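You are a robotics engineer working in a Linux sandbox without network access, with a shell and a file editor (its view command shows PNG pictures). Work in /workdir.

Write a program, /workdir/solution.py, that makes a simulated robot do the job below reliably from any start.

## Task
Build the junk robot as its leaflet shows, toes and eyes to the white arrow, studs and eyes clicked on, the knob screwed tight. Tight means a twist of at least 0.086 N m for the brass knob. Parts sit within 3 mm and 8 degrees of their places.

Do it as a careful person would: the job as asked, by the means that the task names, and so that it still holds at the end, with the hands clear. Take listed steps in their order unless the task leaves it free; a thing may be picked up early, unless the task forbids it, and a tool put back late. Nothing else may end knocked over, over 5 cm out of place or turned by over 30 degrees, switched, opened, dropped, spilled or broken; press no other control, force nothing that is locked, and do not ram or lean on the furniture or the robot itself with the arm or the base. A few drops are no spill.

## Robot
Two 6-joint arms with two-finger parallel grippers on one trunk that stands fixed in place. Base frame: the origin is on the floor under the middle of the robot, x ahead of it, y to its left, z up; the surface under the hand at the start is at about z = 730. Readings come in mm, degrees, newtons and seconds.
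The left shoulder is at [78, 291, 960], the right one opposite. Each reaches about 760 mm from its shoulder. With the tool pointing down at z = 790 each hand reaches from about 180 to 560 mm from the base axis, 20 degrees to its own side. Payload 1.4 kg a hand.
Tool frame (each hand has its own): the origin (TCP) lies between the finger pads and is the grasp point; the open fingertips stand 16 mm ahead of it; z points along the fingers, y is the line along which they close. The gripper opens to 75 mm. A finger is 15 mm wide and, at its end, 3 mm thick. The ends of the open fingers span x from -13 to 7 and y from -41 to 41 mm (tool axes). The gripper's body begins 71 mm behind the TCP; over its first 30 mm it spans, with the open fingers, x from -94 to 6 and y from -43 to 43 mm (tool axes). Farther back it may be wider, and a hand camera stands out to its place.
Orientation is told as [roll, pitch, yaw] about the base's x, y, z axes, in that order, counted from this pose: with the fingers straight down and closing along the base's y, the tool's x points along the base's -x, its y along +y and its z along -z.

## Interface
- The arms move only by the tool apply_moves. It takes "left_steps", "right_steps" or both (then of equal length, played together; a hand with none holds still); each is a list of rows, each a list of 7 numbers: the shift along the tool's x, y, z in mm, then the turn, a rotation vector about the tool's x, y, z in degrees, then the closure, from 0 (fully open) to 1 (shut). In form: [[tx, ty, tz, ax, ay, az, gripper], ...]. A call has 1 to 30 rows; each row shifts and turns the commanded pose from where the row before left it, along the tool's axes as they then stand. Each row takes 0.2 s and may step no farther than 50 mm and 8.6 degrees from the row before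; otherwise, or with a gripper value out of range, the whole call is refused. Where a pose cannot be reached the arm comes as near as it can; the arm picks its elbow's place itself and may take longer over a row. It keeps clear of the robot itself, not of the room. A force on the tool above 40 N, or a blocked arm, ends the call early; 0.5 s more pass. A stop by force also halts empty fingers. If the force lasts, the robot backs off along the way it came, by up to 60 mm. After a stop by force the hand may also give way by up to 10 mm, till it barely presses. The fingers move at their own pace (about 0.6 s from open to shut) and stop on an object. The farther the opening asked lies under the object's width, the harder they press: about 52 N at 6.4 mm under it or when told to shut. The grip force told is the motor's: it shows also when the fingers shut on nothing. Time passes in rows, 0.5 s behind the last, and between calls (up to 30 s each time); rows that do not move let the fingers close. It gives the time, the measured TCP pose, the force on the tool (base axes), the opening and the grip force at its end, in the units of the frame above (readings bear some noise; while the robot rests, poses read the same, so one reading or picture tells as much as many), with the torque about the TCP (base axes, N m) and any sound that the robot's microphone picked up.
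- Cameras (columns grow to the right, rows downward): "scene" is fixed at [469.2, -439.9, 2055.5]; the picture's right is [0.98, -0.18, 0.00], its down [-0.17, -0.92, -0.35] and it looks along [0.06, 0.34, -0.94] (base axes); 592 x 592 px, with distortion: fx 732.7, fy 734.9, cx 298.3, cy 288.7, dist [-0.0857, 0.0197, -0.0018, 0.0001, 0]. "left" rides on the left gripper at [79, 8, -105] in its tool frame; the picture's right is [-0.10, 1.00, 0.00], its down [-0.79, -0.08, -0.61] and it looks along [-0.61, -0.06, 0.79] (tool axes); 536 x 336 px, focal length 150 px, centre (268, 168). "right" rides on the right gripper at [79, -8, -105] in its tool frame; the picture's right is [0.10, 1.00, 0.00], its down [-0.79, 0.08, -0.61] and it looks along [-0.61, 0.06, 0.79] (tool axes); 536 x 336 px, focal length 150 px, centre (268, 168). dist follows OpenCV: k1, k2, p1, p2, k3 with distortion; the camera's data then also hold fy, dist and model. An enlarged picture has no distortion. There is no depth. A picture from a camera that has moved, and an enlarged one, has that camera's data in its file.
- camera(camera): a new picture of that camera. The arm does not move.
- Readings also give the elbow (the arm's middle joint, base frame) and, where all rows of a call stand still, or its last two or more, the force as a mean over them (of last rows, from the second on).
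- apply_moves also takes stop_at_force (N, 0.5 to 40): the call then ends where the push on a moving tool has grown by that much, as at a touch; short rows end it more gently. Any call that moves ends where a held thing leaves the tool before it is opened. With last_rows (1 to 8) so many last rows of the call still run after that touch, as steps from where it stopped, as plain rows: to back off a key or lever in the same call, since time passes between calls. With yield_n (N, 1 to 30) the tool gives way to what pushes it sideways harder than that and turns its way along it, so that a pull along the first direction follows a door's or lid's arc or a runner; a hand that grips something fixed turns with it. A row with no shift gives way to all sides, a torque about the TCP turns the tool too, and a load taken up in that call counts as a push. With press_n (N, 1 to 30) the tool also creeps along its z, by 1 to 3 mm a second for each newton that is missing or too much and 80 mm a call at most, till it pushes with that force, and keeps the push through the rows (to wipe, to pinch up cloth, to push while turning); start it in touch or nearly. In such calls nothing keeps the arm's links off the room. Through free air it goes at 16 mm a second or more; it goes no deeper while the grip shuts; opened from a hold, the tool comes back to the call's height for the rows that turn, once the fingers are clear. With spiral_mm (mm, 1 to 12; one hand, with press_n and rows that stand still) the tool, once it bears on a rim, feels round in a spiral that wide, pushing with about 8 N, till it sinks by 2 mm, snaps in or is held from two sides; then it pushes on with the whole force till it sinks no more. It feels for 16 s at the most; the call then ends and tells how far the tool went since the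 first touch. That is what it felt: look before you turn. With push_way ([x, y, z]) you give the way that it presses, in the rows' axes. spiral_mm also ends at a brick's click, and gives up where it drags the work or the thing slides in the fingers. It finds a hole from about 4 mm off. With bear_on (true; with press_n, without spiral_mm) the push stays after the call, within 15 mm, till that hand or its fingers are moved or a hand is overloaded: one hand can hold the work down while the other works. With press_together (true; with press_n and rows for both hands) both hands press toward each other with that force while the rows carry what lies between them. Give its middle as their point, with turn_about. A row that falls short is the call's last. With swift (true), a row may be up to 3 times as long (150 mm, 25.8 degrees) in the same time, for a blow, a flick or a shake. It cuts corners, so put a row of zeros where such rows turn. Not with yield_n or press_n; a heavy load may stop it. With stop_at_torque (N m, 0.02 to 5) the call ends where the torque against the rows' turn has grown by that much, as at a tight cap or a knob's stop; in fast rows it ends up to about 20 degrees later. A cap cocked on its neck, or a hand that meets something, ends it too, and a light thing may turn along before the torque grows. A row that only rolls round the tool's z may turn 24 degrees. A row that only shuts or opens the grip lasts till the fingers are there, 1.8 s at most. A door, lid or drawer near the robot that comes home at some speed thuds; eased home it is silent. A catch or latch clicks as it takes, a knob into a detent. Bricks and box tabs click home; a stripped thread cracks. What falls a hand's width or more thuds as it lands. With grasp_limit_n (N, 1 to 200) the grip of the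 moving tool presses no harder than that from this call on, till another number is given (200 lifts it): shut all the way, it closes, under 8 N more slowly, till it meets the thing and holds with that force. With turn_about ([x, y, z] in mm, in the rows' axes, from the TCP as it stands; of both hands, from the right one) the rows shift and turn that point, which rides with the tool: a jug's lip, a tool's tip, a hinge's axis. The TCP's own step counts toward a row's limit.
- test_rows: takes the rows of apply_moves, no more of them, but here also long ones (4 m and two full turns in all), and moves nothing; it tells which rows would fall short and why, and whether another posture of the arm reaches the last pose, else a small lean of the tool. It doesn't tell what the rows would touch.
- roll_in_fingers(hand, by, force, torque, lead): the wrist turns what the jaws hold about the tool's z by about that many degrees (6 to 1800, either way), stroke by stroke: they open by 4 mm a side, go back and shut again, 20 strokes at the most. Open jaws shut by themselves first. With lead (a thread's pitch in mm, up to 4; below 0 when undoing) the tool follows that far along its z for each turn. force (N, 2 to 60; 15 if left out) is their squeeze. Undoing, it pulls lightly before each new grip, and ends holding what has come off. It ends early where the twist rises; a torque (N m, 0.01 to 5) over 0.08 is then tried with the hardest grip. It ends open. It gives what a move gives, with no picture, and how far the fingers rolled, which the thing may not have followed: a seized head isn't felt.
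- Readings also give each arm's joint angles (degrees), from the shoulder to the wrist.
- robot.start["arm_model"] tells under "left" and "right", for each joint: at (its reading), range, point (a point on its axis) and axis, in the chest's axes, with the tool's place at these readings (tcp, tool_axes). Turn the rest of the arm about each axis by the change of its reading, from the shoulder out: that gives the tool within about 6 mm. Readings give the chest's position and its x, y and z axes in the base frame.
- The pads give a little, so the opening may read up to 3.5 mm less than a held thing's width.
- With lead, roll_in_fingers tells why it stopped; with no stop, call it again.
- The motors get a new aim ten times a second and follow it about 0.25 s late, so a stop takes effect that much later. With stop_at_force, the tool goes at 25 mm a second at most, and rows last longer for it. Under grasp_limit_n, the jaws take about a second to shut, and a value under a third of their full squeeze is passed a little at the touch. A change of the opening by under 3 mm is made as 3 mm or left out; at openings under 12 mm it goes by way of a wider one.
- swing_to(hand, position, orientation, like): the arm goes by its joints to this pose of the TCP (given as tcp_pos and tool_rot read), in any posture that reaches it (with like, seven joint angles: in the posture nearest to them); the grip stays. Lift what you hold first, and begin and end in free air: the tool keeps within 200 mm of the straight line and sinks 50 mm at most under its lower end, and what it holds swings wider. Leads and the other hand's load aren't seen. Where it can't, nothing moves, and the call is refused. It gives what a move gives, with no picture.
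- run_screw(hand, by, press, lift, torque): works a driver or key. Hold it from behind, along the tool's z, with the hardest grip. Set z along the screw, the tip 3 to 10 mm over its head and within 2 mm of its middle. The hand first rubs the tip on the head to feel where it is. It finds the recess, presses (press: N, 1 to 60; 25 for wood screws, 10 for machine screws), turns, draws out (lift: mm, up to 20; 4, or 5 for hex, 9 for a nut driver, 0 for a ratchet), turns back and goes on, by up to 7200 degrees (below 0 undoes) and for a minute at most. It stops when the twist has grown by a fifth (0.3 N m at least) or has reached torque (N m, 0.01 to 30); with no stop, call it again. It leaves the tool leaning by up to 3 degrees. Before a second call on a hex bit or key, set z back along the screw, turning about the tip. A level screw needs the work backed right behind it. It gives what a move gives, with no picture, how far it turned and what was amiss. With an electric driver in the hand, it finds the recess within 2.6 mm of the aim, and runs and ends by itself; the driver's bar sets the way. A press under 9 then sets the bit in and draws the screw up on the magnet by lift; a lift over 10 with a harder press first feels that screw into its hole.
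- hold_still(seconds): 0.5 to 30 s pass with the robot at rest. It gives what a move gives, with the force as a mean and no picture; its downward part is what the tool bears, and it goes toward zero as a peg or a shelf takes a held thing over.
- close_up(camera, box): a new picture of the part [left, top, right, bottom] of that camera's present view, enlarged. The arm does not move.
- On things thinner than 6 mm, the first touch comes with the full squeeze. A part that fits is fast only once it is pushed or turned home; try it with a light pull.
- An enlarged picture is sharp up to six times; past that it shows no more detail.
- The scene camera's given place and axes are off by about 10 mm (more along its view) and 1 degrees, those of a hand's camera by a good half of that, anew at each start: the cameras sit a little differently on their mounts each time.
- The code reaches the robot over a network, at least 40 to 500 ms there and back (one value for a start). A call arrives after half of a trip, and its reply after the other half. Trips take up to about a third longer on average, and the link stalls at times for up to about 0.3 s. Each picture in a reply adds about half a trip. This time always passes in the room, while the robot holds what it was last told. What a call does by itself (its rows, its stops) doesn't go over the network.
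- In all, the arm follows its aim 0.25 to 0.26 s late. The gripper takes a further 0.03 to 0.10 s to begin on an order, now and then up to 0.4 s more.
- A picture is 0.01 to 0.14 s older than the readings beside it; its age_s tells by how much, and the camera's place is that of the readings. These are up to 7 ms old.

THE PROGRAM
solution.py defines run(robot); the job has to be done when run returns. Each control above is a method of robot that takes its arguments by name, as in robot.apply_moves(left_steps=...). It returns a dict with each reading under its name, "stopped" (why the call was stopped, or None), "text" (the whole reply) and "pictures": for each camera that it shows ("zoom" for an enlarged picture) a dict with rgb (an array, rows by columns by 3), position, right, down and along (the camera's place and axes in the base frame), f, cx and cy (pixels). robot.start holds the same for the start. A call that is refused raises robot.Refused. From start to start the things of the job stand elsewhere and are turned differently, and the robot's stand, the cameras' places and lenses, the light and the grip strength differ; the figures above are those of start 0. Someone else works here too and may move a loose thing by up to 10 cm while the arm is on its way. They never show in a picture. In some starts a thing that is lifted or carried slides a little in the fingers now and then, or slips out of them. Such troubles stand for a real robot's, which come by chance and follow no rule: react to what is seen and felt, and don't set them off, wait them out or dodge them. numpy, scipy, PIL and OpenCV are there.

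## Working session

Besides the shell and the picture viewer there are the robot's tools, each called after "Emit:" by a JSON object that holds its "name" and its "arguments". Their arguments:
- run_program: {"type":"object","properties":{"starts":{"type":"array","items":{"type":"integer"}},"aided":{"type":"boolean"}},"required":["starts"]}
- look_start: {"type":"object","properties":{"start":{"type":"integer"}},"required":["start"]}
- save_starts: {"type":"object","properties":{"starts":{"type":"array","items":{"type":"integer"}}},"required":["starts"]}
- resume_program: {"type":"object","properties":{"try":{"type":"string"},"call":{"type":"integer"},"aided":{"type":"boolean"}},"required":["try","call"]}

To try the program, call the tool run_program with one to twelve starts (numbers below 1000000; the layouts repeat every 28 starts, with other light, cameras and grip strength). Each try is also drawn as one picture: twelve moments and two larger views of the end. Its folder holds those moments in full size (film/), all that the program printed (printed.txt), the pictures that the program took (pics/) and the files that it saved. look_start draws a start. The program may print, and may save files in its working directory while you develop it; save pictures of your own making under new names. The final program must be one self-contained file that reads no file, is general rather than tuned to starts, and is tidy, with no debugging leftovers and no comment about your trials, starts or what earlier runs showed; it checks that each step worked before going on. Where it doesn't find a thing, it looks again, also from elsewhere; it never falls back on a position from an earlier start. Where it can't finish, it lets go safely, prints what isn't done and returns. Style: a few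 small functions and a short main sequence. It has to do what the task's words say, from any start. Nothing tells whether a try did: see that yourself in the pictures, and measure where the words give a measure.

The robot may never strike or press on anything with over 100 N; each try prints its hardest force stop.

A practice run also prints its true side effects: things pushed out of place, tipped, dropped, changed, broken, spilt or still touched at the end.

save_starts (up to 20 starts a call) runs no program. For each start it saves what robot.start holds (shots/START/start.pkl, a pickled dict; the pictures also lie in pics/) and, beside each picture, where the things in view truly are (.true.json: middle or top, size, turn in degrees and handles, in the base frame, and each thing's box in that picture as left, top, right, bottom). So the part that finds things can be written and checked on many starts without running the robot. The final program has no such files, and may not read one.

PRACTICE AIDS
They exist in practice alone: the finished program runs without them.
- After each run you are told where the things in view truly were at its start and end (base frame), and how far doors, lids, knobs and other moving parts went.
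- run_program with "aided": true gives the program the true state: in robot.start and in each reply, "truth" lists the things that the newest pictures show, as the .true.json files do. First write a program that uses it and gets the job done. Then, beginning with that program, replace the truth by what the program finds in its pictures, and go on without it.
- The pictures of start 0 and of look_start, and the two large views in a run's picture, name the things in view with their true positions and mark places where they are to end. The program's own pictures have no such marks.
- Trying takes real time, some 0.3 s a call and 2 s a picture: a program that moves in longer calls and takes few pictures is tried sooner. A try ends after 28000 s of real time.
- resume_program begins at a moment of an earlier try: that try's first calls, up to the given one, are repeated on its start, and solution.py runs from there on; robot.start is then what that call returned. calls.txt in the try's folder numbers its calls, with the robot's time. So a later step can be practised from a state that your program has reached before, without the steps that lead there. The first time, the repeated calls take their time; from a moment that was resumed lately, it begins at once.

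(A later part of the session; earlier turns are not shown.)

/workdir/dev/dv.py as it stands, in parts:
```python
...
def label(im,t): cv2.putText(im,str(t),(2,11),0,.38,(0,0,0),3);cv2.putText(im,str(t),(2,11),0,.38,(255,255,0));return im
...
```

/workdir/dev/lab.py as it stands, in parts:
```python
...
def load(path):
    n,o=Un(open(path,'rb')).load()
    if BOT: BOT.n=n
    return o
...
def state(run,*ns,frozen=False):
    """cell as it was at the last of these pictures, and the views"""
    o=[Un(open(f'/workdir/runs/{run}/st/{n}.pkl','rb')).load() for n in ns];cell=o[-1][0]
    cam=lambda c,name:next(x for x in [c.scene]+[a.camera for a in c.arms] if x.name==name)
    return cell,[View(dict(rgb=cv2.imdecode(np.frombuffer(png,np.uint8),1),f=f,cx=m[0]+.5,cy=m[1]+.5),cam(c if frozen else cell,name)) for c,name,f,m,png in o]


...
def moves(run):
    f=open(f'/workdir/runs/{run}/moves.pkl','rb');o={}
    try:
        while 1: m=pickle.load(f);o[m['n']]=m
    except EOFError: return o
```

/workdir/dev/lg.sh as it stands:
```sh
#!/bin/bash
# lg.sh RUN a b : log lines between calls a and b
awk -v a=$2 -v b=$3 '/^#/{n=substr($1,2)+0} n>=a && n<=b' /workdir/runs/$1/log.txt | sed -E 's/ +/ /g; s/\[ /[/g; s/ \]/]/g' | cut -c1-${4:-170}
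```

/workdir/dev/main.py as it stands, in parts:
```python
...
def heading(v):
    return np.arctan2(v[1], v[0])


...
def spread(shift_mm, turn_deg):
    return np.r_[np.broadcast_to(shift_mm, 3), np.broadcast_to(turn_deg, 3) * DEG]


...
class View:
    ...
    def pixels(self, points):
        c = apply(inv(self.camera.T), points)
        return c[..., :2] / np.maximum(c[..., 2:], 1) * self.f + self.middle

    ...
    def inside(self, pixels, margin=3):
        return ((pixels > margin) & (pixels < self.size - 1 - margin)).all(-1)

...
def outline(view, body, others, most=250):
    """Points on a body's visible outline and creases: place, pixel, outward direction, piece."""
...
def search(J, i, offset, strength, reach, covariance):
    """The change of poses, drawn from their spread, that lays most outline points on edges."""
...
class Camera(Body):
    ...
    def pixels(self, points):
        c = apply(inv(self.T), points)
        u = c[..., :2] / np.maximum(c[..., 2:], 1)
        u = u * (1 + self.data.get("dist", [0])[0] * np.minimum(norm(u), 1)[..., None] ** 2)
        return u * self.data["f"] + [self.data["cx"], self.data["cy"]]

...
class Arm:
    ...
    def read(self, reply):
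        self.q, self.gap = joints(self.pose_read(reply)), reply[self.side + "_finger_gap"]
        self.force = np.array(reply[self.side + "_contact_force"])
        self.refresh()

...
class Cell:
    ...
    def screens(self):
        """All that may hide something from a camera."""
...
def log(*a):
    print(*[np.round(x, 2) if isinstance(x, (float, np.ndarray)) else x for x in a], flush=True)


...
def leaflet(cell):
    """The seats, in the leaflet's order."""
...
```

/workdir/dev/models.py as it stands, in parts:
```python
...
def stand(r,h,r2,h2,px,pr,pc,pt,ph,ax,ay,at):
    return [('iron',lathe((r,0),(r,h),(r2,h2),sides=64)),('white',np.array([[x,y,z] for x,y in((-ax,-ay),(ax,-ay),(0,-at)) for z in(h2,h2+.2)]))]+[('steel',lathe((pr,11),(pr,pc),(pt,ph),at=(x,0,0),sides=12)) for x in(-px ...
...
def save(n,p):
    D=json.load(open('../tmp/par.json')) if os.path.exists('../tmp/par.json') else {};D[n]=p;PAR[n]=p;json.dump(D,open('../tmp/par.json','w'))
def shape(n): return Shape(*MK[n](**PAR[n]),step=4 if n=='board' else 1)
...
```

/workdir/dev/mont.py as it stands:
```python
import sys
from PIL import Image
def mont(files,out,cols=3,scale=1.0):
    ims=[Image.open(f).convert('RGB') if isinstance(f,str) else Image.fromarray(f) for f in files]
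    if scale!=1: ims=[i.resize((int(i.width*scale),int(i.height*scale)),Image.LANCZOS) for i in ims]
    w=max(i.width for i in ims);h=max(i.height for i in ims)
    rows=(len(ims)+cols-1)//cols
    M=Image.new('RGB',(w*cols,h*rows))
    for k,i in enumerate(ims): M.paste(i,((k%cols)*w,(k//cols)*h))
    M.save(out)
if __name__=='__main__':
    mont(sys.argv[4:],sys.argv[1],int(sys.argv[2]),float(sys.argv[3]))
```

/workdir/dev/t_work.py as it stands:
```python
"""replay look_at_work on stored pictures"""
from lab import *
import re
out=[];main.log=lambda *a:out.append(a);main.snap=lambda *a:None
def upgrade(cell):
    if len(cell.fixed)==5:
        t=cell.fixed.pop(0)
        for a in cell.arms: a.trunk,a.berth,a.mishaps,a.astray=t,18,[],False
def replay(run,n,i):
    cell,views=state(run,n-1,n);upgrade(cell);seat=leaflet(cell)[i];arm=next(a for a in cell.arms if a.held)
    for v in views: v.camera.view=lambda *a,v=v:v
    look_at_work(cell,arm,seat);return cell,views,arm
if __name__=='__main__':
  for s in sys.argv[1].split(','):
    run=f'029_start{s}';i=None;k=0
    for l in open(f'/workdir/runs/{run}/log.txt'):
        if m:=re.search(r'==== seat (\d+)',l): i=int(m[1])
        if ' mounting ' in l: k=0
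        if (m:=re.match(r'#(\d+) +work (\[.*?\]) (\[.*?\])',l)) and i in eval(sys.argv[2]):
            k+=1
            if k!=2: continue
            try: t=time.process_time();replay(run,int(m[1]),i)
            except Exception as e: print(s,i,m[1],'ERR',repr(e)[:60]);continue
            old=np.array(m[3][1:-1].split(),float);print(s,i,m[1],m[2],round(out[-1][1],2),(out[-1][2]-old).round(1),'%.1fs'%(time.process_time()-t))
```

```bash
cd /workdir/dev; bash lg.sh 030_start22 0 150 130 | head -70; cat dv.py; grep -c . ../runs/030_start22/log.txt; ls ../runs/030_start22/st | sort -n | head -30 | tr '\n' ' '
```

```text
#24 board [0.7]
#24 marks [43.4 -5.25 0. -10.72]
#24 found spice tin 0.62 [627.92 159.45 760.1] 0.0 True
#24 found spring arm 0.59 [710.35 59.45 746.36] 6.53 False
#24 marks [25.15 -2.09]
#24 found tea tin 0.52 [422.82 365.77 824.2] 0.0 True
#24 marks [11.1 4.69]
#24 found iron stand 0.44 [494.56 186.77 791.1] 0.0 False
#24 found spring arm 0.38 [571.21 101.39 748.1] 0.0 False
#24 found bell dome 0.65 [339.73 332.01 753.1] 0.0 True
#24 found china bead 0.64 [379.74 127.66 749.1] 0.0 True
#24 found shoulder stud 0.63 [514.41 -118.9 748.41] 5.99 False
#24 found china bead 0.63 [298.2 160.18 749.1] 0.0 True
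#24 found red reel 0.61 [592.73 -33.28 758.1] 0.0 True
#24 found blue bead 0.6 [276.8 124.36 749.2] 1.04 False
#24 found red reel 0.6 [491.94 58.04 758.1] 0.0 True
#24 found red cog 0.57 [319.95 85.55 748.17] 0.69 False
#24 found copper shoe 0.55 [611.4 43.99 748.15] 0.0 True
#24 found eye 0.53 [659.49 8.41 749.5] 2.02 False
#24 found brass knob 0.52 [529.05 -20.83 753.05] 0.0 True
#24 found collar cog 0.49 [505.92 309.04 748.1] 0.0 False
#24 found eye 0.38 [569.77 -118.06 735.45] 180.0 False
#24 found shoulder stud 0.36 [397.92 446.18 747.95] 0.0 False
#48 [-0.05 -10.17 -0.75] [-0.76 -0.34 -0.13 -0.74 -1.55 -2.16 0. 0.15 0.18 3.6 2.9 0.] [1.18 -0.01 -0.78] [0.16 -0.35 -0.04]
#74 [-5.88 -15.33 0.42] [-1.08 0.14 0.03 0.55 -0.5 2.83 0. 0.06 0.71 1.36 7.13 0.] [1.06 0.26 -1.01] [-0.12 -0.43 0.02]
#94 tried 20 [('stud', 0.58, 0), ('stud', 0.58, 0), ('stud', 0.57, 0), ('stud', 0.57, 0), ('stud', 0.32, 65), ('stud', 0.3, 80)]
#94 examined shoulder stud 0.58 [514.38 -118.41 748.82] [-0.03 0.49 0.42]
#99 gone shoulder stud [397.92 446.18 747.95]
#100 tried 31 [('stud', 0.51, 1), ('stud', 0.28, 41), ('stud', 0.25, 68), ('stud', 0.22, 160), ('stud', 0.21, 162), ('stud', 0.2, 
#100 examined shoulder stud 0.51 [396.98 454.1 736.23] [-0.94 7.92 -11.72]
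#106 tried 17 [(' cog', 0.6, 0), (' cog', 0.6, 0), (' cog', 0.6, 0), (' cog', 0.6, 0), (' cog', 0.59, 0), (' cog', 0.59, 0)]
#106 examined red cog 0.6 [320.09 85.47 748.1] [0.13 -0.08 -0.07]
#112 tried 18 [(' arm', 0.59, 4), (' arm', 0.24, 147), (' arm', 0.2, 15), (' arm', 0.17, 11), (' arm', 0.16, 19), (' arm', 0.15, 1
#112 examined spring arm 0.59 [709.07 59.77 746.45] [-1.28 0.32 0.09]
#117 tried 5 [(' arm', 0.67, 179), (' arm', 0.53, 2), (' arm', 0.24, 8), (' arm', 0.18, 6), (' arm', 0.12, 30), (' arm', 0.05, 2)]
#117 examined spring arm 0.67 [570.8 101.43 748.26] [-0.41 0.05 0.16]
#123 tried 26 [(' cog', 0.55, 0), (' cog', 0.55, 0), (' cog', 0.55, 0), (' cog', 0.54, 0), (' cog', 0.54, 0), (' cog', 0.54, 0)]
#123 examined collar cog 0.55 [505.52 308.95 749.01] [-0.4 -0.09 0.91]
#128 tried 39 [('eye', 0.47, 0), ('eye', 0.47, 0), ('eye', 0.47, 0), ('eye', 0.47, 0), ('eye', 0.46, 0), ('eye', 0.46, 0)]
#128 examined eye 0.47 [659.16 8.25 747.94] [-0.33 -0.17 -1.57]
#134 tried 49 [('eye', 0.37, 177), ('eye', 0.37, 177), ('eye', 0.36, 177), ('eye', 0.35, 177), ('eye', 0.35, 177), ('eye', 0.35, 1
#134 examined eye 0.37 [569.79 -117.86 735.24] [0.02 0.2 -0.21]
#140 tried 19 [('bead', 0.59, 179), ('bead', 0.58, 179), ('bead', 0.58, 179), ('bead', 0.58, 179), ('bead', 0.58, 0), ('bead', 0.5
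#140 examined blue bead 0.59 [276.78 124.18 750.4] [-0.01 -0.19 1.19]
#146 found copper shoe 0.56 [428.03 -23.06 748.15] 0.0 False
"""dev helpers"""
import os
for v in ('OMP_NUM_THREADS','OPENBLAS_NUM_THREADS'): os.environ[v]='1'
import pickle,json,time,sys,glob
import main
from main import *
from mont import mont
from PIL import Image
np.set_printoptions(precision=2,suppress=True,linewidth=190)
def camT(p): return pose(Rotation.from_matrix(np.array([p['right'],p['down'],p['along']]).T).as_matrix(),p['position'])
def Cam(T):
    c=Body(None,T);c.gain=np.ones(3,np.float32);return c
def draw(v,bodies,occ=(),z=1,crop=None,gamma=.75,fitto=None):
    U=[outline(v,b,[*bodies,*occ],600)[1] for b in bodies];A=np.vstack(U)
    im=(255*(v.rgb/255.)**gamma).astype(np.uint8);o=np.zeros(2);size=v.size*z
    if crop:
        B=U[0] if len(U[0]) else v.pixels(apply(bodies[0].T,bodies[0].shape.corners))
        if fitto: z=crop/np.ptp(B,axis=0).max()/fitto
        o=((B.max(0)+B.min(0))/2+.5)*z-crop/2;size=(crop,crop)
    im=cv2.warpAffine(im,np.array([[z,0,(z-1)/2-o[0]],[0,z,(z-1)/2-o[1]]]),tuple(map(int,size)),flags=cv2.INTER_CUBIC)
    for p in np.rint((A+.5)*z-.5-o).astype(int):
        if 0<=p[0]<im.shape[1] and 0<=p[1]<im.shape[0]: im[p[1],p[0]]=(0,255,0)
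    return im
def label(im,t): cv2.putText(im,str(t),(2,11),0,.38,(0,0,0),3);cv2.putText(im,str(t),(2,11),0,.38,(255,255,0));return im
def bundle(make,par,obs,free,reaches=(10,6,4,3,3,3),step=1.,sig=None,crease=.5):
    """make(**par)->pieces; obs: list of (view,[bodies],[others]); bodies with .param use the shape. free: {body:sigma6}"""
    names=list(par);p0=np.array([par[n] for n in names],float);p=p0.copy();F=list(free);T0=[b.T for b in F];idx={b:len(p)+6*k for k,b in enumerate(F)}
    x=np.zeros(len(p)+6*len(F));prior=np.diag(1/np.r_[[(sig or {}).get(n,2.) for n in names],np.concatenate([free[b] for b in F])]**2)
    for R in reaches:
        pcs=make(**dict(zip(names,p)));sh=Shape(*pcs,step=step,crease=crease)
        dV=[[ (q[1]-o[1])/.01 for q,o in zip(make(**dict(zip(names,p+.01*e))),pcs)] for e in np.eye(len(p))]
        segs=[np.unique(np.sort(np.vstack([pc.hull.simplices[:,[a,b]] for a,b in((0,1),(1,2),(0,2))]),1),axis=0) for pc in sh.pieces]
        for v,B,O in obs:
            for b in B:
                if getattr(b,'param',0): b.shape=sh
        blocks=[]
        for v,B,O in obs:
            for b in B:
                P,u,n,k=outline(v,b,[*B,*O],400)
                if len(P)<4: continue
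                c=apply(inv(v.camera.T),P);g=np.c_[n,-(n*c[:,:2]).sum(1)/c[:,2]]*v.f/c[:,2:]@v.camera.T[:3,:3].T
                Jp=np.zeros((len(P),len(p)));cols=list(range(len(p)));Js=[Jp]
                if getattr(b,'param',0):
                    L=apply(inv(b.T),P);gl=g@b.T[:3,:3]
                    for kk in set(k):
                        m=k==kk;V=sh.pieces[kk].corners;a,bb=V[segs[kk][:,0]],V[segs[kk][:,1]];d=bb-a
                        t=(((L[m][:,None]-a)*d).sum(2)/(d*d).sum(1)).clip(0,1);e=norm(L[m][:,None]-a-t[...,None]*d).argmin(1);t=t[np.arange(len(e)),e][:,None]
                        for j in range(len(p)): Jp[m,j]=((dV[j][kk][segs[kk][e,0]]*(1-t)+dV[j][kk][segs[kk][e,1]]*t)*gl[m]).sum(1)
                for o,s in ((getattr(b,'root',b),1),(v.camera,-1)):
                    if o in idx: Js.append(s*np.c_[g,np.cross(P-o.T[:3,3],g)]);cols+=range(idx[o],idx[o]+6)
                blocks.append((np.hstack(Js),np.array(cols),*edges_near(v,u,n,b.shape.colours[k],R)[:3]))
        d=0*x
        for bl in np.geomspace(max(R/2.5,1),max(R/6,.7),5):
            H=prior.copy();r=-prior@x;sc=[]
            for J,cols,i,off,st in blocks:
                w=st**2*np.exp(-.5*((off-(J@d[cols])[i])/bl)**2);W=np.bincount(i,w,len(J));t=np.bincount(i,w*off,len(J))/(W+1e-12);W=W/(W+.15)
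                A=J.T*W/(2*bl)**2;H[np.ix_(cols,cols)]+=A@J;r[cols]+=A@t;sc.append(W.mean())
            d=np.linalg.solve(H,r)
        x+=d;p=p0+x[:len(p)]
        for b,T in zip(F,T0): b.T=twisted(T,x[idx[b]:idx[b]+6])
    sd=np.sqrt(np.diag(np.linalg.inv(H)))
    print(' '.join(f'{n}={v:.2f}({s:.2f})' for n,v,s in zip(names,p,sd)),'score %.2f'%np.mean(sc))
    return dict(zip(names,p)),sc

COLOURS.update(hole=COLOURS['any'],black=COLOURS['dark'],thread=COLOURS['red'],spring=COLOURS['any'],board=COLOURS['any'])
FLAT=flat(1,1.15);LOOSE=spread(1,.23)
103
3.pkl 5.pkl 8.pkl 10.pkl 13.pkl 14.pkl 15.pkl 16.pkl 17.pkl 18.pkl 19.pkl 20.pkl 21.pkl 22.pkl 23.pkl 24.pkl 26.pkl 28.pkl 30.pkl 32.pkl 34.pkl 36.pkl 38.pkl 40.pkl 42.pkl 44.pkl 46.pkl 48.pkl 52.pkl 54.pkl 
```

```bash
cd /workdir/dev; cat > seatlog.py <<'E'
"""seatlog.py NNN seats : from_tip after strokes, per start"""
import sys,re,glob,numpy as np
for f in sorted(glob.glob(f'/workdir/runs/{sys.argv[1]}_start*/log.txt')):
    i=None;o={}
    for l in open(f):
        if m:=re.search(r'==== seat (\d+)',l): i=int(m[1])
        if i not in eval(sys.argv[2]): continue
        if m:=re.match(r'#(\d+) +work (\S+) \[(.*?)\]',l):
            v=np.array(m[3].split(),float);o.setdefault(i,[]).append('.' if v[2]>5 else ' %.1f|%.1f'%(np.hypot(*v[:2]),v[2]))
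        elif m:=re.search(r'pinch \w+ \S+ (\S+)',l): o.setdefault(i,[]).append(' P'+m[1])
        elif 'snap' in l: o.setdefault(i,[]).append(' SNAP')
        elif '!!' in l: o.setdefault(i,[]).append(' !!')
    for i,v in o.items(): print(f.split('/')[3][9:],i,''.join(v)[:200])
E
python3 seatlog.py 030 "(14,15)"; python3 seatlog.py 030 "(7,8)"
```

```text
14 14 .. 0.7|-5.1 SNAP P45.0
14 15 ..... 0.4|-2.3 0.4|-5.4 SNAP P45.3
15 14 .... 0.6|-4.7 SNAP P45.0
15 15  !! !! !! !! !! !! !! !! !!
17 14  !! !! !! !! !!... 1.5|-3.4 1.0|-3.7 0.8|-3.7 0.7|-4.2 0.4|-4.4 SNAP P45.1
17 15  !! !! !! !! !! !! !! !! !!
18 14 .... 4.2|0.3... 5.7|0.4.... 24.4|-0.9... !!.. 0.5|-5.5 SNAP P45.2
18 15 .. 0.4|-5.3 SNAP P45.1
20 14 ... 1.5|-1.7 0.3|-3.6 0.1|-3.3 P41.9 !! !! !! !! !! !!
20 15 .... 0.5|-1.8 0.8|-4.9 SNAP P45.1
21 14 .. 2.5|0.0... 0.2|-2.3 0.3|-5.1 SNAP P45.1
21 15 ... 0.4|-3.5 0.4|-4.3 SNAP P45.1
23 14 ..... 0.4|-5.2 SNAP P45.5
23 15  !!.... 0.2|-5.3 P41.8 !! !! !! !! !! !! !! !!
14 7 ....... 0.4|-5.5 SNAP
14 8 ..... 0.3|-5.1 SNAP !!
15 7 .. 0.4|-5.0 SNAP
15 8 ... 0.1|0.6 0.1|0.4. 0.4|-0.9 0.4|-1.0. 0.3|0.1 0.5|-1.7 0.5|-1.8.. 0.4|-4.6 SNAP
17 7 ... 0.5|-5.0 SNAP
17 8 ....... 0.9|-0.6 1.7|-0.3.. 1.5|-0.7.. 1.4|-0.6 0.7|-1.7 1.0|-1.8. 2.0|0.2 !!... 0.6|-0.5 0.5|-3.3 0.5|-3.4. 0.1|-1.4 0.2|-1.6. 0.4|-2.1 0.5|-2.3.. 0.5|-2.1 0.5|-2.2 !!... 0.4|-2.2 0.3|-3.1.. 0.5|-3.0
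18 7 .. 0.4|-5.4 SNAP
18 8 .... 0.6|-2.0 0.5|-3.0.. 0.4|-0.2 0.6|-0.7.. 0.5|-2.5 0.5|-2.6.... 0.6|-2.2 0.5|-2.4 !!... 0.3|-5.2 SNAP
19 7 .. 0.5|-5.4 SNAP
19 8  !! !! !! !! !! !! !! !!
20 7 ... 0.4|-3.9 SNAP
20 8 .... 0.5|-2.8 0.5|-3.1.. 0.4|-2.1 0.4|-2.1... 0.8|-1.6 0.8|-1.6.. 0.5|-3.0 0.4|-3.1 !!.. 0.6|-3.8 SNAP
21 7 ... 0.5|-4.3 SNAP
21 8 .... 0.5|-2.0 1.5|-4.5 SNAP
23 7 ... 6.1|4.7 0.3|4.6 0.4|-3.1 0.4|-3.0. 1.2|-3.8 !! !!................... !!................. !!.................... !! !!
23 8 .. 0.2|-1.8 0.2|-3.4 0.2|-5.5 SNAP !!
```

```bash
cd /workdir/dev; cat > t_host.py <<'E'
"""per-view host scores after look_at_work on stored pictures"""
from t_work import *
R=[]
for s in sys.argv[2].split(','):
    run=f'{sys.argv[1]}_start{s}';i=None;k=0
    for l in open(f'/workdir/runs/{run}/log.txt'):
        if m:=re.search(r'==== seat (\d+)',l): i=int(m[1])
        if ' mounting ' in l: k=0
        if m:=re.match(r'#(\d+) +work (\S+) (\[.*?\])',l):
            k+=1;z=float(m[3][1:-1].split()[2])
            if k!=1 and (z>0 or k%2): continue
            try: cell,views,arm=replay(run,int(m[1]),i)
            except Exception as e: print(s,i,m[1],'ERR',repr(e)[:60]);continue
            host=leaflet(cell)[i].host;sc=cell.screens();row=[int(s),i,int(m[1]),z,out[-1][1]]
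            for v in views:
                row+=[fit([v],[host],{v.camera:spread(.01,.001)},sc,(3,))[0],len(outline(v,host,sc)[0]),fit([v],[arm.held],{v.camera:spread(.01,.001)},sc,(3,))[0],len(outline(v,arm.held,sc)[0])]
            R.append(row)
np.save(f'/tmp/host_{sys.argv[2][:2]}.npy',np.array(R))
E
(timeout 560 python3 t_host.py 030 14,15,19,22 & timeout 560 python3 t_host.py 030 23,21,18; wait) 2>&1 | tail; python3 - <<'E'
import numpy as np,glob
np.set_printoptions(precision=2,suppress=True,linewidth=190)
R=np.vstack([np.load(f) for f in glob.glob('/tmp/host_*.npy')]);print(len(R))
for c in (5,6,7,8,9,10,11,12): print(c,np.percentile(R[:,c],[0,2,5,10,25,50,90]))
print(R[(R[:,[5,7,9,11]].min(1)<.33)])
E
```

```text
244
5 [0.   0.05 0.22 0.46 0.61 0.67 0.74]
6 [  2.   21.   34.6  58.  132.  233.  250. ]
7 [0.36 0.4  0.43 0.45 0.52 0.59 0.69]
8 [ 37.    41.    46.15  55.   101.   165.   250.  ]
9 [0.   0.   0.29 0.45 0.57 0.67 0.75]
10 [  0.     3.58  30.15  41.    75.25 148.   250.  ]
11 [0.   0.18 0.32 0.41 0.49 0.56 0.66]
12 [  0.    28.6   35.15  41.3   54.75 100.   250.  ]
[[  23.      6.    547.    -23.84    0.61    0.71   99.      0.69  250.      0.      4.      0.46  250.  ]
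 [  23.      7.    585.     21.82    0.56    0.28  250.      0.68   55.      0.66  250.      0.49   51.  ]
 [  23.      7.    602.     -3.08    0.39    0.21  250.      0.64   56.      0.54  250.      0.04   35.  ]
 [  23.     11.   1341.    -20.16    0.5     0.41  244.      0.55   59.      0.63  250.      0.3    33.  ]
 [  23.     13.   1479.    -11.11    0.46    0.09   52.      0.6   250.      0.12   41.      0.6   237.  ]
 [  23.     14.   1514.      5.34    0.28    0.44  250.      0.39   78.      0.47  201.      0.05   98.  ]
 [  23.     17.   2128.    -13.22    0.57    0.19   14.      0.65   99.      0.44   20.      0.62   52.  ]
 [  23.     18.   2196.     -4.49    0.44    0.      2.      0.47  125.      0.3    10.      0.52   92.  ]
 [  21.      8.    624.     -4.52    0.54    0.7   250.      0.63   47.      0.31  197.      0.34   34.  ]
 [  21.     11.    934.    -21.31    0.49    0.57  207.      0.44   76.      0.74  219.      0.32   18.  ]
 [  21.     16.   1338.    -30.95    0.55    0.07   30.      0.66  172.      0.53   27.      0.64  218.  ]
 [  21.     17.   1388.     -8.8     0.65    0.3    21.      0.73  100.      0.55   30.      0.65   48.  ]
 [  18.     10.   1000.     26.66    0.44    0.74  141.      0.56   70.      0.55  250.      0.18   48.  ]
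 [  18.     14.   1212.     11.05    0.45    0.73  250.      0.57  108.      0.48  250.      0.03   54.  ]
 [  18.     14.   1271.     -0.92    0.55    0.71  224.      0.59  112.      0.69  173.      0.3    83.  ]
 [  18.     14.   1329.     11.34    0.55    0.75  250.      0.64  113.      0.59  250.      0.31   96.  ]
 [  18.     16.   1473.    -24.64    0.62    0.21   17.      0.67  189.      0.58   38.      0.65  211.  ]
 [  18.     18.   1563.     11.58    0.51    0.58   33.      0.56  141.      0.28   32.      0.57   65.  ]
 [  14.      6.    530.    -23.85    0.7     0.76  158.      0.67  250.      0.      0.      0.67  250.  ]
 [  14.      9.    795.    -14.59    0.46    0.61  250.      0.5   250.      0.53  250.      0.24  155.  ]
 [  14.     15.   1185.     -2.34    0.51    0.59  141.      0.53  104.      0.66  250.      0.29   53.  ]
 [  14.     17.   1277.    -24.2     0.63    0.64   33.      0.59   76.      0.      0.      0.58   31.  ]
 [  14.     18.   1322.     -4.47    0.41    0.      3.      0.44  135.      0.24    8.      0.5    92.  ]
 [  15.     10.    801.    -19.77    0.58    0.58  250.      0.55  147.      0.7   155.      0.27    4.  ]
 [  19.      6.    750.    -23.81    0.62    0.76  137.      0.65  250.      0.      1.      0.44  250.  ]
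 [  19.      9.   1408.    -12.88    0.45    0.32  250.      0.51  250.      0.62  250.      0.41  250.  ]
 [  19.     10.   1487.    -18.74    0.54    0.65  250.      0.52  156.      0.5   250.      0.16    8.  ]
 [  19.     12.   1611.    -93.04    0.57    0.68  242.      0.54  250.      0.      0.      0.      0.  ]
 [  19.     13.   1712.     13.11    0.5     0.01   65.      0.69  250.      0.     49.      0.74  183.  ]
 [  19.     13.   1731.     -6.7     0.47    0.02   70.      0.64  250.      0.     43.      0.69  155.  ]
 [  19.     13.   1737.    -83.46    0.5     0.06  191.      0.68  250.      0.      0.      0.66   66.  ]
 [  22.      0.    175.     15.89    0.29    0.05  100.      0.39  149.      0.25  103.      0.38  146.  ]
 [  22.      0.    205.     -6.2     0.38    0.05  156.      0.5   149.      0.24  117.      0.45  170.  ]
 [  22.      0.    211.    -65.04    0.38    0.07  250.      0.36  121.      0.56  177.      0.45  158.  ]]
```

```bash
cd /workdir/dev; bash lg.sh 030_start20 1160 1260 140; ls ../runs/030_start20/film ../runs/030_start20 | tr '\n' ' '; bash lg.sh 030_start17 3011 3300 150 | head -60
```

```text
#1160 work 0.54 [1.17 -0.13 13.72] [-0.03 0.03 -0.5] [-0.6 0.6 -0.4]
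#1162 trim 2 [0.34 0.38 0.22]
#1164 work 0.53 [1.96 -0.02 13.86] [-0.02 0.02 -0.54] [0.1 1.5 -0.8]
#1164 trim 0 [0.27 0.58 0.02]
#1167 work 0.44 [-0.56 1.35 -1.7] [0.57 -0.47 1.79] [0.1 0.4 0.1]
#1170 work 0.42 [0.07 0.32 -3.65] [0.75 -0.66 4.43] [-0.1 -2.4 -0.5]
#1173 work 0.42 [0.1 -0.06 -3.29] [1.36 -1.18 4.25] [0.1 1.8 -0.2]
#1174 SOUND heard: thud
#1175 SOUND heard: thud, thud
#1180 sees 0.66 0.84 [-0.17 -0.26 0.25 0.04 0.01 -0.01]
#1182 sees 0.69 0.85 [-0.02 -0.13 0.03 0.07 -0.03 0.25]
#1184 trim 1 [-0.42 -0.05 0.68]
#1185 pinch left 0.74 41.9
#1193 seat 0.01 [0.21 -0.15 3.] [0.05 0.14 -0.54]
#1199 seat 0.01 [0. 0.08 7.57] [-0.13 0.08 0.01]
#1205 seat 0.01 [0.02 -0.05 1.36] [0.11 -0.01 0.28]
#1255 !! Trying again: the eye does not show on its peg
../runs/030_start20: calls.txt ck1008.pkl ck1075.pkl ck1125.pkl ck120.pkl ck1626.pkl ck169.pkl ck1697.pkl ck1724.pkl ck1769.pkl ck1805.pkl ck2075.pkl ck2082.pkl ck2089.pkl ck2094.pkl ck2100.pkl ck226.pkl ck265.pkl ck301.pkl ck346.pkl ck434.pkl ck630.pkl ck668.pkl ck820.pkl ck871.pkl ck923.pkl film film.png log.txt moves.pkl ov pics printed.txt solution.py st  ../runs/030_start20/film: 00_0s.png 01_88s.png 02_199s.png 03_316s.png 04_627s.png 05_961s.png 06_1326s.png 07_1815s.png 08_2477s.png 09_2896s.png 10_3383s.png 11_3877s.png #3011 seat 0.53 [0.14 0.12 -0.1] [-0.29 -0.46 -1.5]
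#3011 == ckpt clock 5118 cpu 401 real 6176
#3011 ==== seat 18 brass knob
#3011 plan 0.43
#3011 take brass knob left lean 45.0 [296.87 23.73 744.04]
#3017 sees 0.53 0.85 [0.57 0.67 -0.54 1.01 1.04 -3.38]
#3019 sees 0.5 0.83 [-0.33 0.25 0.11 -0.06 -0.49 0.24]
#3021 trim 1 [0.43 -0.17 0.25]
#3022 gap 24.6 25.5 [-2.2 0. -0.1]
#3024 hold 0.48 [-2. 0.23 0.68 -0.23 0.58 0.29]
#3024 mounting 0.36 0
#3027 SOUND heard: thud
#3028 !! Trying again: stopped in row 8 (left hand): the held thing left the tool; the commanded pose is now the measured one
#3049 found brass knob 0.32 [295.89 88.58 741.8] 62.84 False
#3054 tried 49 [('knob', 0.36, 179), ('knob', 0.35, 179), ('knob', 0.35, 179), ('knob', 0.35, 179), ('knob', 0.35, 179), ('knob', 0.35, 179)]
#3054 examined brass knob 0.36 [295.83 87.2 741.19] [-0.06 -1.38 -0.61]
#3087 !! Trying again: no brass knob is in sight
#3087 !! GAVE UP brass knob
```

```bash
cd /workdir/dev; cat > t_.py <<'E'
from lab import *
cell,v=state('030_start20',1205);c=cell.stand.T[:3,3]
ns=[n for n in range(1206,1256) if os.path.exists(f'../runs/030_start20/st/{n}.pkl')]
ims=[]
for n in ns:
    cell,(v,)=state('030_start20',n)
    if v.inside(v.pixels(c),20): ims.append(label(cv2.resize(v.rgb,None,fx=336/v.rgb.shape[0],fy=336/v.rgb.shape[0]),n))
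print(len(ims))
a=np.array(Image.open('../runs/030_start17/ov/3054_exam.jpg'))
mont(ims[:4]+[a[:,:536],a[:,536:]],'/tmp/m.png',2)
E
python3 t_.py
```

```text
14
```

View /tmp/m.png

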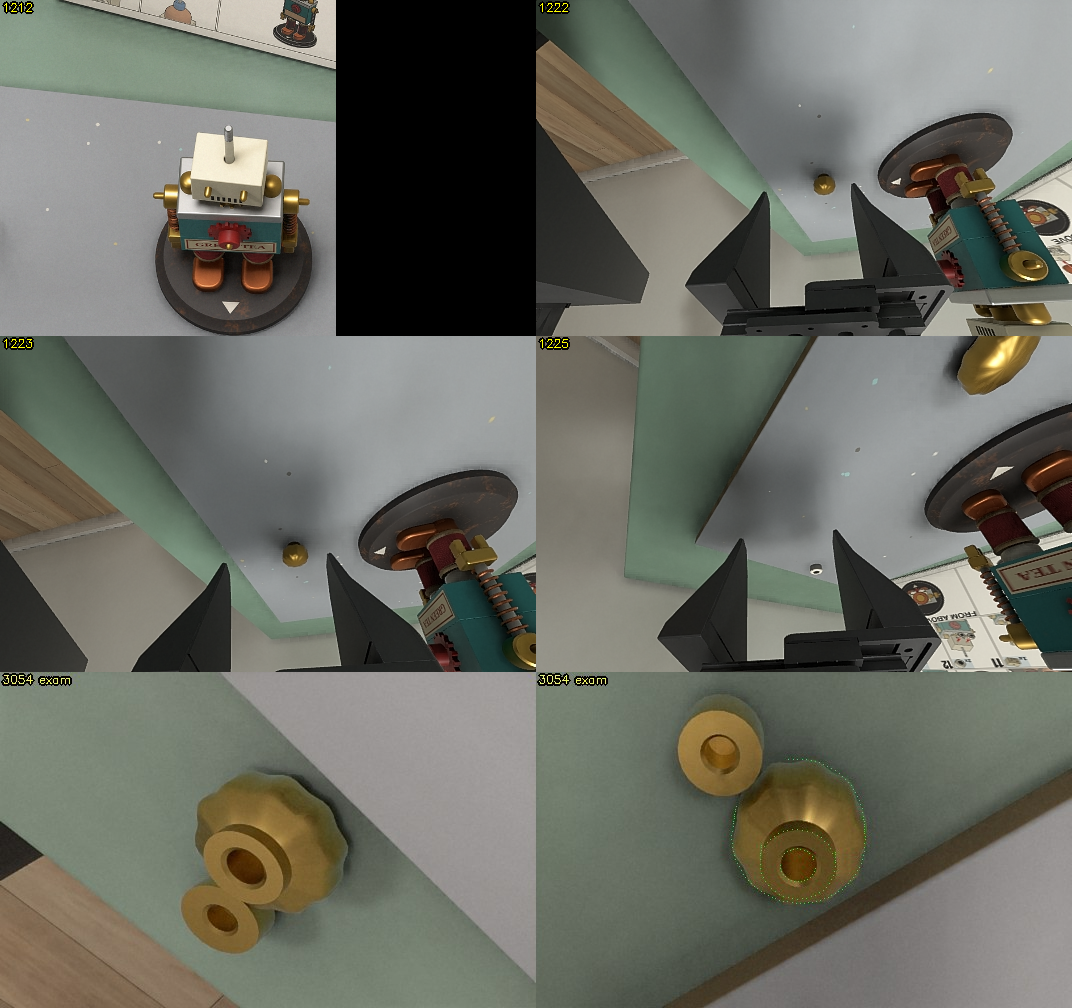

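```bash
cd /workdir/dev; grep -h "examined" ../runs/030_start*/log.txt | sed -E 's/ +/ /g; s/\[ /[/g' | awk '{for(i=1;i<=NF;i++) if($i ~ /^-?[01]\.[0-9]+$/){s=$i;break}; if(s<0.42 && s>0.2) print s,$0}' | sort -n | cut -c1-90
```

```text
0.22 #1695 examined eye 0.22 [468. 275.91 734.59] [-0.06 -0.17 -3.24]
0.26 #1000 examined shoulder stud 0.26 [622.49 -104.42 736.68] [-0.39 0.29 0.72]
0.28 #1116 examined shoulder stud 0.28 [618.21 -104.97 737.59] [0.59 0.93 -10.36]
0.29 #1077 examined eye 0.29 [636.18 -32.91 740.92] [1.03 -0.92 0.69]
0.29 #1219 examined eye 0.29 [803.19 36.51 740.76] [-2.38 0.15 1.26]
0.3 #1387 examined eye 0.3 [805.19 36.1 740. ] [-0.38 -0.28 0.5 ]
0.31 #1329 examined eye 0.31 [805.69 35.7 739.74] [0.13 -0.68 0.24]
0.33 #1275 examined eye 0.33 [801.68 35.7 741.11] [-3.89 -0.65 1.61]
0.33 #129 examined eye 0.33 [637.67 -32.18 737.9 ] [2.63 1.19 -10.45]
0.33 #166 examined eye 0.33 [637.98 -31.27 737.55] [13.77 -7.64 -15.23]
0.34 #125 examined brass knob 0.34 [463.23 -191.98 753.02] [0.19 -0.24 -0.03]
0.36 #1683 examined eye 0.36 [578.49 151.06 738.93] [0.51 0.89 -1.1 ]
0.36 #3054 examined brass knob 0.36 [295.83 87.2 741.19] [-0.06 -1.38 -0.61]
0.37 #134 examined eye 0.37 [569.79 -117.86 735.24] [0.02 0.2 -0.21]
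0.37 #1779 examined eye 0.37 [583.01 210.76 733.83] [-2.49 -4.01 -1.62]
0.38 #120 examined brass knob 0.38 [352.85 25.74 752.45] [1.19 0.79 -2.82]
0.38 #557 examined shoulder stud 0.38 [643.7 -85.91 734.93] [3.92 0.12 -13.02]
0.38 #977 examined shoulder stud 0.38 [622.88 -104.71 735.96] [5.26 1.19 -11.99]
0.39 #153 examined brass knob 0.39 [472.86 -207.67 743.59] [-0.16 -0.41 0.89]
0.39 #252 examined brass knob 0.39 [463.25 -191.95 753.09] [0.11 -0.11 0.04]
0.41 #112 examined brass knob 0.41 [347.81 82.41 753.34] [-0.36 -0.22 0.29]
0.41 #1162 examined eye 0.41 [621.54 -54.36 739.55] [0.4 -0.99 0.05]
0.41 #762 examined eye 0.41 [737.34 143.18 746.3 ] [-0.17 -0.09 -1.26]
```

```bash
cd /workdir/dev; cat > t_.py <<'E'
from dv import *
import subprocess
ims=[]
for pat in ['#129 examined eye 0.33','#1683 examined eye 0.36','#134 examined eye 0.37','#762 examined eye 0.41','#125 examined brass knob 0.34','#557 examined shoulder stud 0.38']:
    f=subprocess.getoutput(f'grep -l "{pat}" ../runs/030_start*/log.txt').split()[0];n=int(pat.split()[0][1:]);print(f,n)
    a=np.array(Image.open(f.replace('log.txt',f'ov/{n:04}_exam.jpg')))
    ims+=[label(np.ascontiguousarray(a[38:298,138:398]),n),a[38:298,674:934]]
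mont(ims,'/tmp/m.png',4)
E
python3 t_.py
```

```text
../runs/030_start15/log.txt 129
../runs/030_start23/log.txt 1683
../runs/030_start22/log.txt 134
../runs/030_start17/log.txt 762
../runs/030_start18/log.txt 125
../runs/030_start19/log.txt 557
```

View /tmp/m.png

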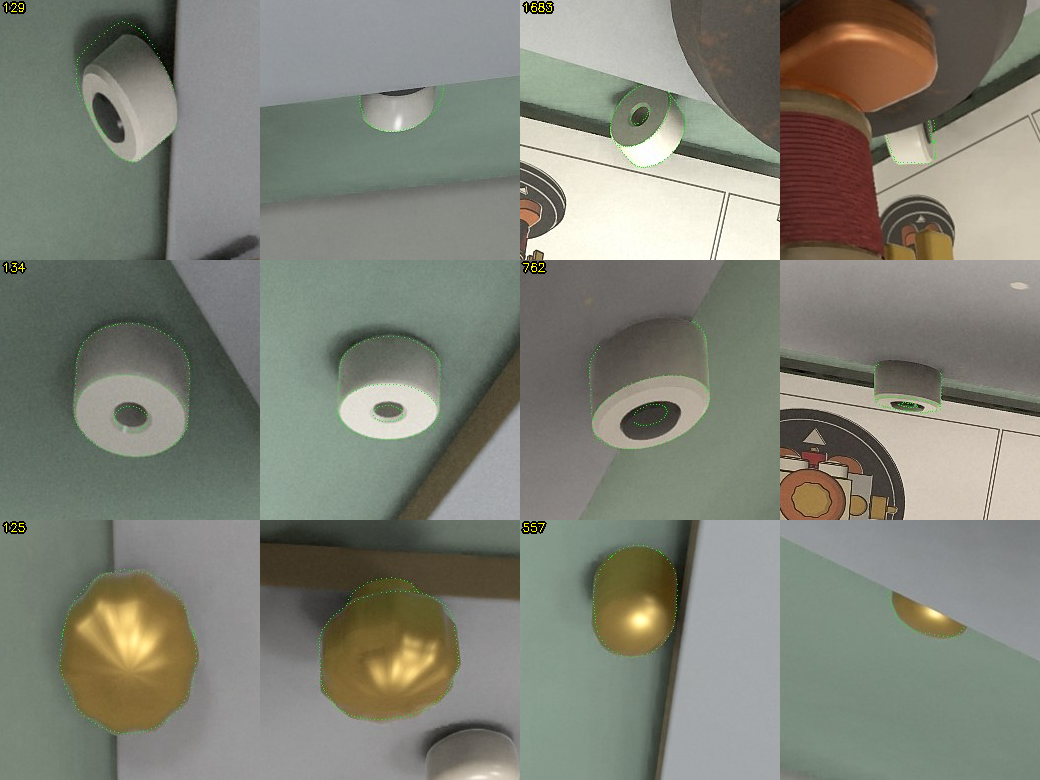

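```bash
cd /workdir/dev; for s in 14 18 20 21 23; do echo "== $s"; awk '/==== seat 18/{p=1} p' ../runs/030_start$s/log.txt | grep -E " out | stroke | stop |!!|====|turned" | sed -E 's/^#[0-9]+ +//; s/stop ([0-9]+) .*torque.*/STOP/; s/stroke /s/; s/out /o/; s/\.[0-9]+ *$/&/; s/==== seat/S/' | sed -E 's/^(s[0-9]+) -([0-9]+)\.[0-9]+/\1:\2/' | tr '\n' ' ' | cut -c1-900; echo; done
```

```text
== 14
S 18 brass knob s8:129 o5.73 s8:129 o5.32 s8:129 o5.05 s8:129 o4.71 s8:129 o4.36 s8:129 o4.1 s8:129 o3.65 s8:129 o3.41 s8:129 o2.79 s8:129 o2.58 s8:129 o2.21 s8:129 o1.9 s8:129 o1.59 s8:129 o1.13 s8:129 o0.83 s8:129 o0.55 s8:129 o0.4 s8:129 o0.46 s16:44 STOP s20:13 STOP s24:16 S 13 spice tin S 18 brass knob S 9 red cog S 10 spring arm S 11 spring arm 

== 18
S 18 brass knob s8:129 o5.71 s8:129 o5.28 s8:129 o4.96 s8:129 o4.72 s8:129 o4.32 s8:129 o3.96 s8:129 o3.61 s8:128 o3.32 s8:129 o3.05 s8:129 o2.53 s8:129 o2.06 s8:129 o1.69 s8:129 o1.49 s8:130 o1.02 s8:129 o0.61 s8:129 o0.39 s8:129 o0.27 s8:129 o0.35 s16:43 s20:44 s24:43 s28:43 STOP s28:1 s28:43 s8:121 o0.0 s8:122 o0.01 s8:121 o-0.0 s16:44 s20:43 s24:43 s28:44 s28:43 STOP s28:1 STOP s8:2 o0.02 s16:44 !! GAVE UP brass knob 

== 20
S 18 brass knob s8:129 o5.59 s8:129 o5.24 s8:129 o4.87 s8:129 o4.43 s8:129 o4.23 s8:129 o3.94 s8:129 o3.65 s8:129 o3.42 s8:129 o2.9 s8:129 o2.6 s8:129 o2.2 s8:129 o2.02 s8:129 o1.6 s8:129 o1.18 s8:129 o0.85 s8:129 o0.4 s8:129 o0.24 s8:129 o0.21 s8:129 o0.2 s16:44 s20:44 s24:43 s28:43 s28:43 s28:43 s8:130 o-0.25 s8:130 o-0.26 s8:130 o-0.31 s16:44 s20:44 STOP s24:1 s28:44 STOP s28:1 S 13 spice tin S 18 brass knob S 9 red cog S 10 spring arm S 11 spring arm 

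== 21
S 18 brass knob s8:122 o5.52 s8:122 o5.24 s8:122 o4.84 s8:122 o4.56 s8:122 o4.3 s8:122 o4.0 s8:121 o3.7 s8:122 o3.2 s8:121 o2.91 s8:122 o2.53 s8:122 o2.2 s8:122 o1.86 s8:122 o1.5 s8:122 o1.16 s8:122 o0.83 s8:122 o0.39 s8:121 o0.17 s8:121 o0.07 s8:122 o0.13 s16:43 s20:43 s24:43 s28:44 STOP s28:9 s28:44 s8:129 o-0.2 s8:129 o-0.2 s8:129 o-0.16 s16:44 s20:44 s24:44 s28:44 STOP s28:34 STOP s28:11 S 13 spice tin S 18 brass knob S 9 red cog S 10 spring arm S 11 spring arm 

== 23
S 18 brass knob s8:129 o5.66 s8:129 o5.27 s8:129 o4.94 s8:129 o4.55 s8:129 o4.22 s8:129 o3.88 s8:129 o3.49 s8:129 o3.12 s8:129 o2.77 s8:129 o2.48 s8:129 o2.05 s8:129 o1.59 s8:129 o1.44 s8:129 o0.91 s8:129 o0.42 s8:129 o0.29 STOP s8:114 o0.15 s16:45 s20:44 s24:44 !! GAVE UP brass knob 
```

```bash
cd /workdir/dev; cat > t_.py <<'E'
from lab import *
import re
run='030_start20';L=open(f'../runs/{run}/log.txt').read().split('==== seat 18')[1];M=moves(run)
S=[(int(a),int(b),float(c)) for a,b,c in re.findall(r'#(\d+) +stroke (\d+) (\S+)',L)];ims=[]
for n,sq,d in S[13:]:
    m=M.get(n-1)
    if m: print(n,sq,round(d),'moment',m['m'],'f',m['f'],'lag',((m['goal'][0]-m['q1'])/DEG).round(1))
    k=next(k for k in range(n,n+9) if os.path.exists(f'../runs/{run}/st/{k}.pkl'));cell,(v,)=state(run,k);kn=cell.parts[-1]
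    fit([v],[kn],{v.camera:spread(1,.2)},cell.screens(),(20,6,3))
    c=v.pixels(kn.centre).astype(int);ims.append(label(np.ascontiguousarray(np.pad(v.rgb,((99,99),(99,99),(0,0)))[c[1]+24:c[1]+174,c[0]+24:c[0]+174]),f'{sq} {d:.0f}'))
mont(ims,'/tmp/m.png',7)
E
python3 t_.py
```

```text
1934 8 -130 moment [-0.01, 0.03, 0.05] f [0.4 0.2 1.4] lag [-0.   0.7 -0.2  0.5 -0.   0.5]
1940 8 -129 moment [0.0, 0.04, 0.03] f [ 0.2 -0.3  2.1] lag [-0.   0.8 -0.5  0.6  0.   0.8]
1948 8 -129 moment [-0.03, -0.01, 0.02] f [-0.5  0.   0.7] lag [-0.   0.8 -0.6  0.8 -0.1  0.6]
1955 8 -129 moment [0.01, 0.02, 0.03] f [ 1.  -0.6  0.9] lag [-0.   0.4 -0.3  1.   0.7  0.8]
1961 8 -130 moment [0.0, 0.03, 0.05] f [ 1.7 -1.6  1.2] lag [ 0.1  0.5 -0.5  1.   0.8  0.9]
1968 8 -130 moment [-0.01, -0.01, 0.07] f [-1.1 -1.2 -0.5] lag [ 0.2  0.7 -0.8  1.6  0.4  0.7]
1973 16 -44 moment [-0.01, 0.05, 0.09] f [ 0.4  0.1 -0.8] lag [ 0.   0.3 -0.3  0.1 -0.6  0.7]
1978 20 -44 moment [-0.02, 0.01, 0.06] f [ 0.5  0.5 -0.8] lag [ 0.2  0.3 -0.4  0.2 -0.6  0.7]
1984 24 -44 moment [-0.07, -0.03, 0.11] f [-1.2  0.9 -0.9] lag [ 0.1  0.7 -1.   0.7 -0.7  1.1]
1990 28 -44 moment [-0.07, -0.07, 0.13] f [-0.9  0.4 -1.4] lag [ 0.1  0.4 -0.6  0.7 -0.9  1.5]
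1998 28 -43 moment [0.01, 0.05, 0.17] f [ 0.5 -1.2  0.7] lag [-0.   0.3 -0.4  0.5 -0.7  1.7]
2004 28 -43 moment [-0.06, -0.06, 0.19] f [-0.3 -0.4 -0.9] lag [-0.1  0.5 -0.7  0.5 -0.7  1.8]
2024 8 -130 moment [-0.03, 0.04, 0.07] f [ 0.5 -0.1  0.5] lag [-0.1 -0.1  0.1  0.2  1.   0.2]
2031 8 -130 moment [-0.02, -0.01, 0.06] f [-1.1 -0.7  0. ] lag [ 0.   0.6 -1.1  1.5  0.8  0.3]
2039 8 -130 moment [-0.03, -0.03, 0.05] f [0.2 0.1 0.5] lag [ 0.3 -0.1 -0.   1.   1.   0.5]
2046 16 -44 moment [-0.02, 0.02, 0.09] f [-0.1  0.7  0.4] lag [ 0.   0.1 -0.4  0.3 -0.4  0.6]
2053 20 -44 moment [0.03, -0.03, 0.09] f [-0.5  0.5 -0.9] lag [-0.   0.1 -0.4  0.3 -0.4  0.5]
2065 28 -44 moment [-0.03, -0.04, 0.1] f [-0.6 -0.3 -0.5] lag [-0.4 -0.7  0.9 -0.4  0.3  0.5]
```

View /tmp/m.png

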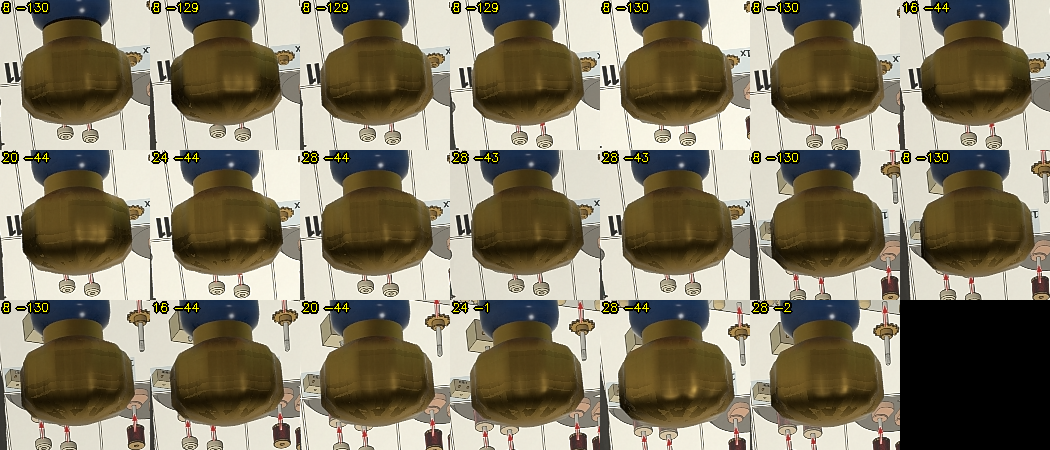

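```bash
cd /workdir/dev; cat > knobm.py <<'E'
from lab import *
import re
for f in sorted(glob.glob(f'../runs/{sys.argv[1]}_start*/log.txt')):
    run=f.split('/')[2];L=open(f).read();M=moves(run);o={}
    for n,sq,d in re.findall(r'#(\d+) +stroke (\d+) (\S+)',L):
        m=M.get(int(n)-1);o.setdefault(int(sq),[]).append('%d'%(100*m['m'][2]) if m else 'S%.0f'%-float(d))
        if (g:=M.get(int(n)-2)) and g['by']=='grip': last=g
    if o:
        ck=sorted(int(os.path.basename(x)[2:-4]) for x in glob.glob(f'../runs/{run}/ck*.pkl'));n0=int(re.search(r'#(\d+) ==== seat 18',L)[1])
        print(run,' | '.join(f'{k}: '+' '.join(v) for k,v in o.items()),'yaw',[round(heading(load(f'../runs/{run}/ck{k}.pkl')[0].stand.T[:,0])/DEG) for k in (n0,ck[-1])])
E
python3 knobm.py 030; grep -n "grasp_limit_n\": 28\|grasp_limit_n=28\|28" ../runs/030_start20/calls.txt | sed -n 1,3p | cut -c1-200; sed -n 1988,1991p ../runs/030_start20/calls.txt | cut -c1-260
```

```text
030_start14 8: 2 1 3 3 6 5 2 5 -2 2 0 4 3 2 0 1 2 9 | 16: 9 | 20: S13 | 24: S16 yaw [-39, -42]
030_start18 8: 3 -2 7 5 3 1 2 3 4 0 2 7 5 2 3 4 2 4 4 9 2 S2 | 16: 16 14 11 | 20: 3 13 | 24: 14 14 | 28: 20 S2 25 15 12 S1 yaw [-40, -40]
030_start20 8: 0 2 4 2 -1 -1 3 5 4 2 3 0 4 5 3 2 3 5 7 7 6 5 | 16: 9 9 | 20: 6 9 | 24: 11 S1 | 28: 13 17 19 10 S2 yaw [-41, -45]
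030_start21 8: 2 5 -3 1 3 0 2 -1 2 -4 0 6 4 -2 1 2 2 8 6 9 5 2 | 16: 10 10 | 20: 11 11 | 24: 14 7 | 28: 7 S10 11 4 S35 S12 yaw [-49, -50]
030_start23 8: 6 4 5 2 1 5 1 0 4 -1 6 4 0 4 0 2 S115 | 16: 4 | 20: 8 | 24: 8 yaw [-136, -136]
28:28 51.2 s apply_moves
125:125 228.2 s apply_moves
126:126 228.3 s close_up
1988 3583.7 s apply_moves
1989 3594.4 s apply_moves
1990 3595.4 s apply_moves
1991 3598.9 s apply_moves
```

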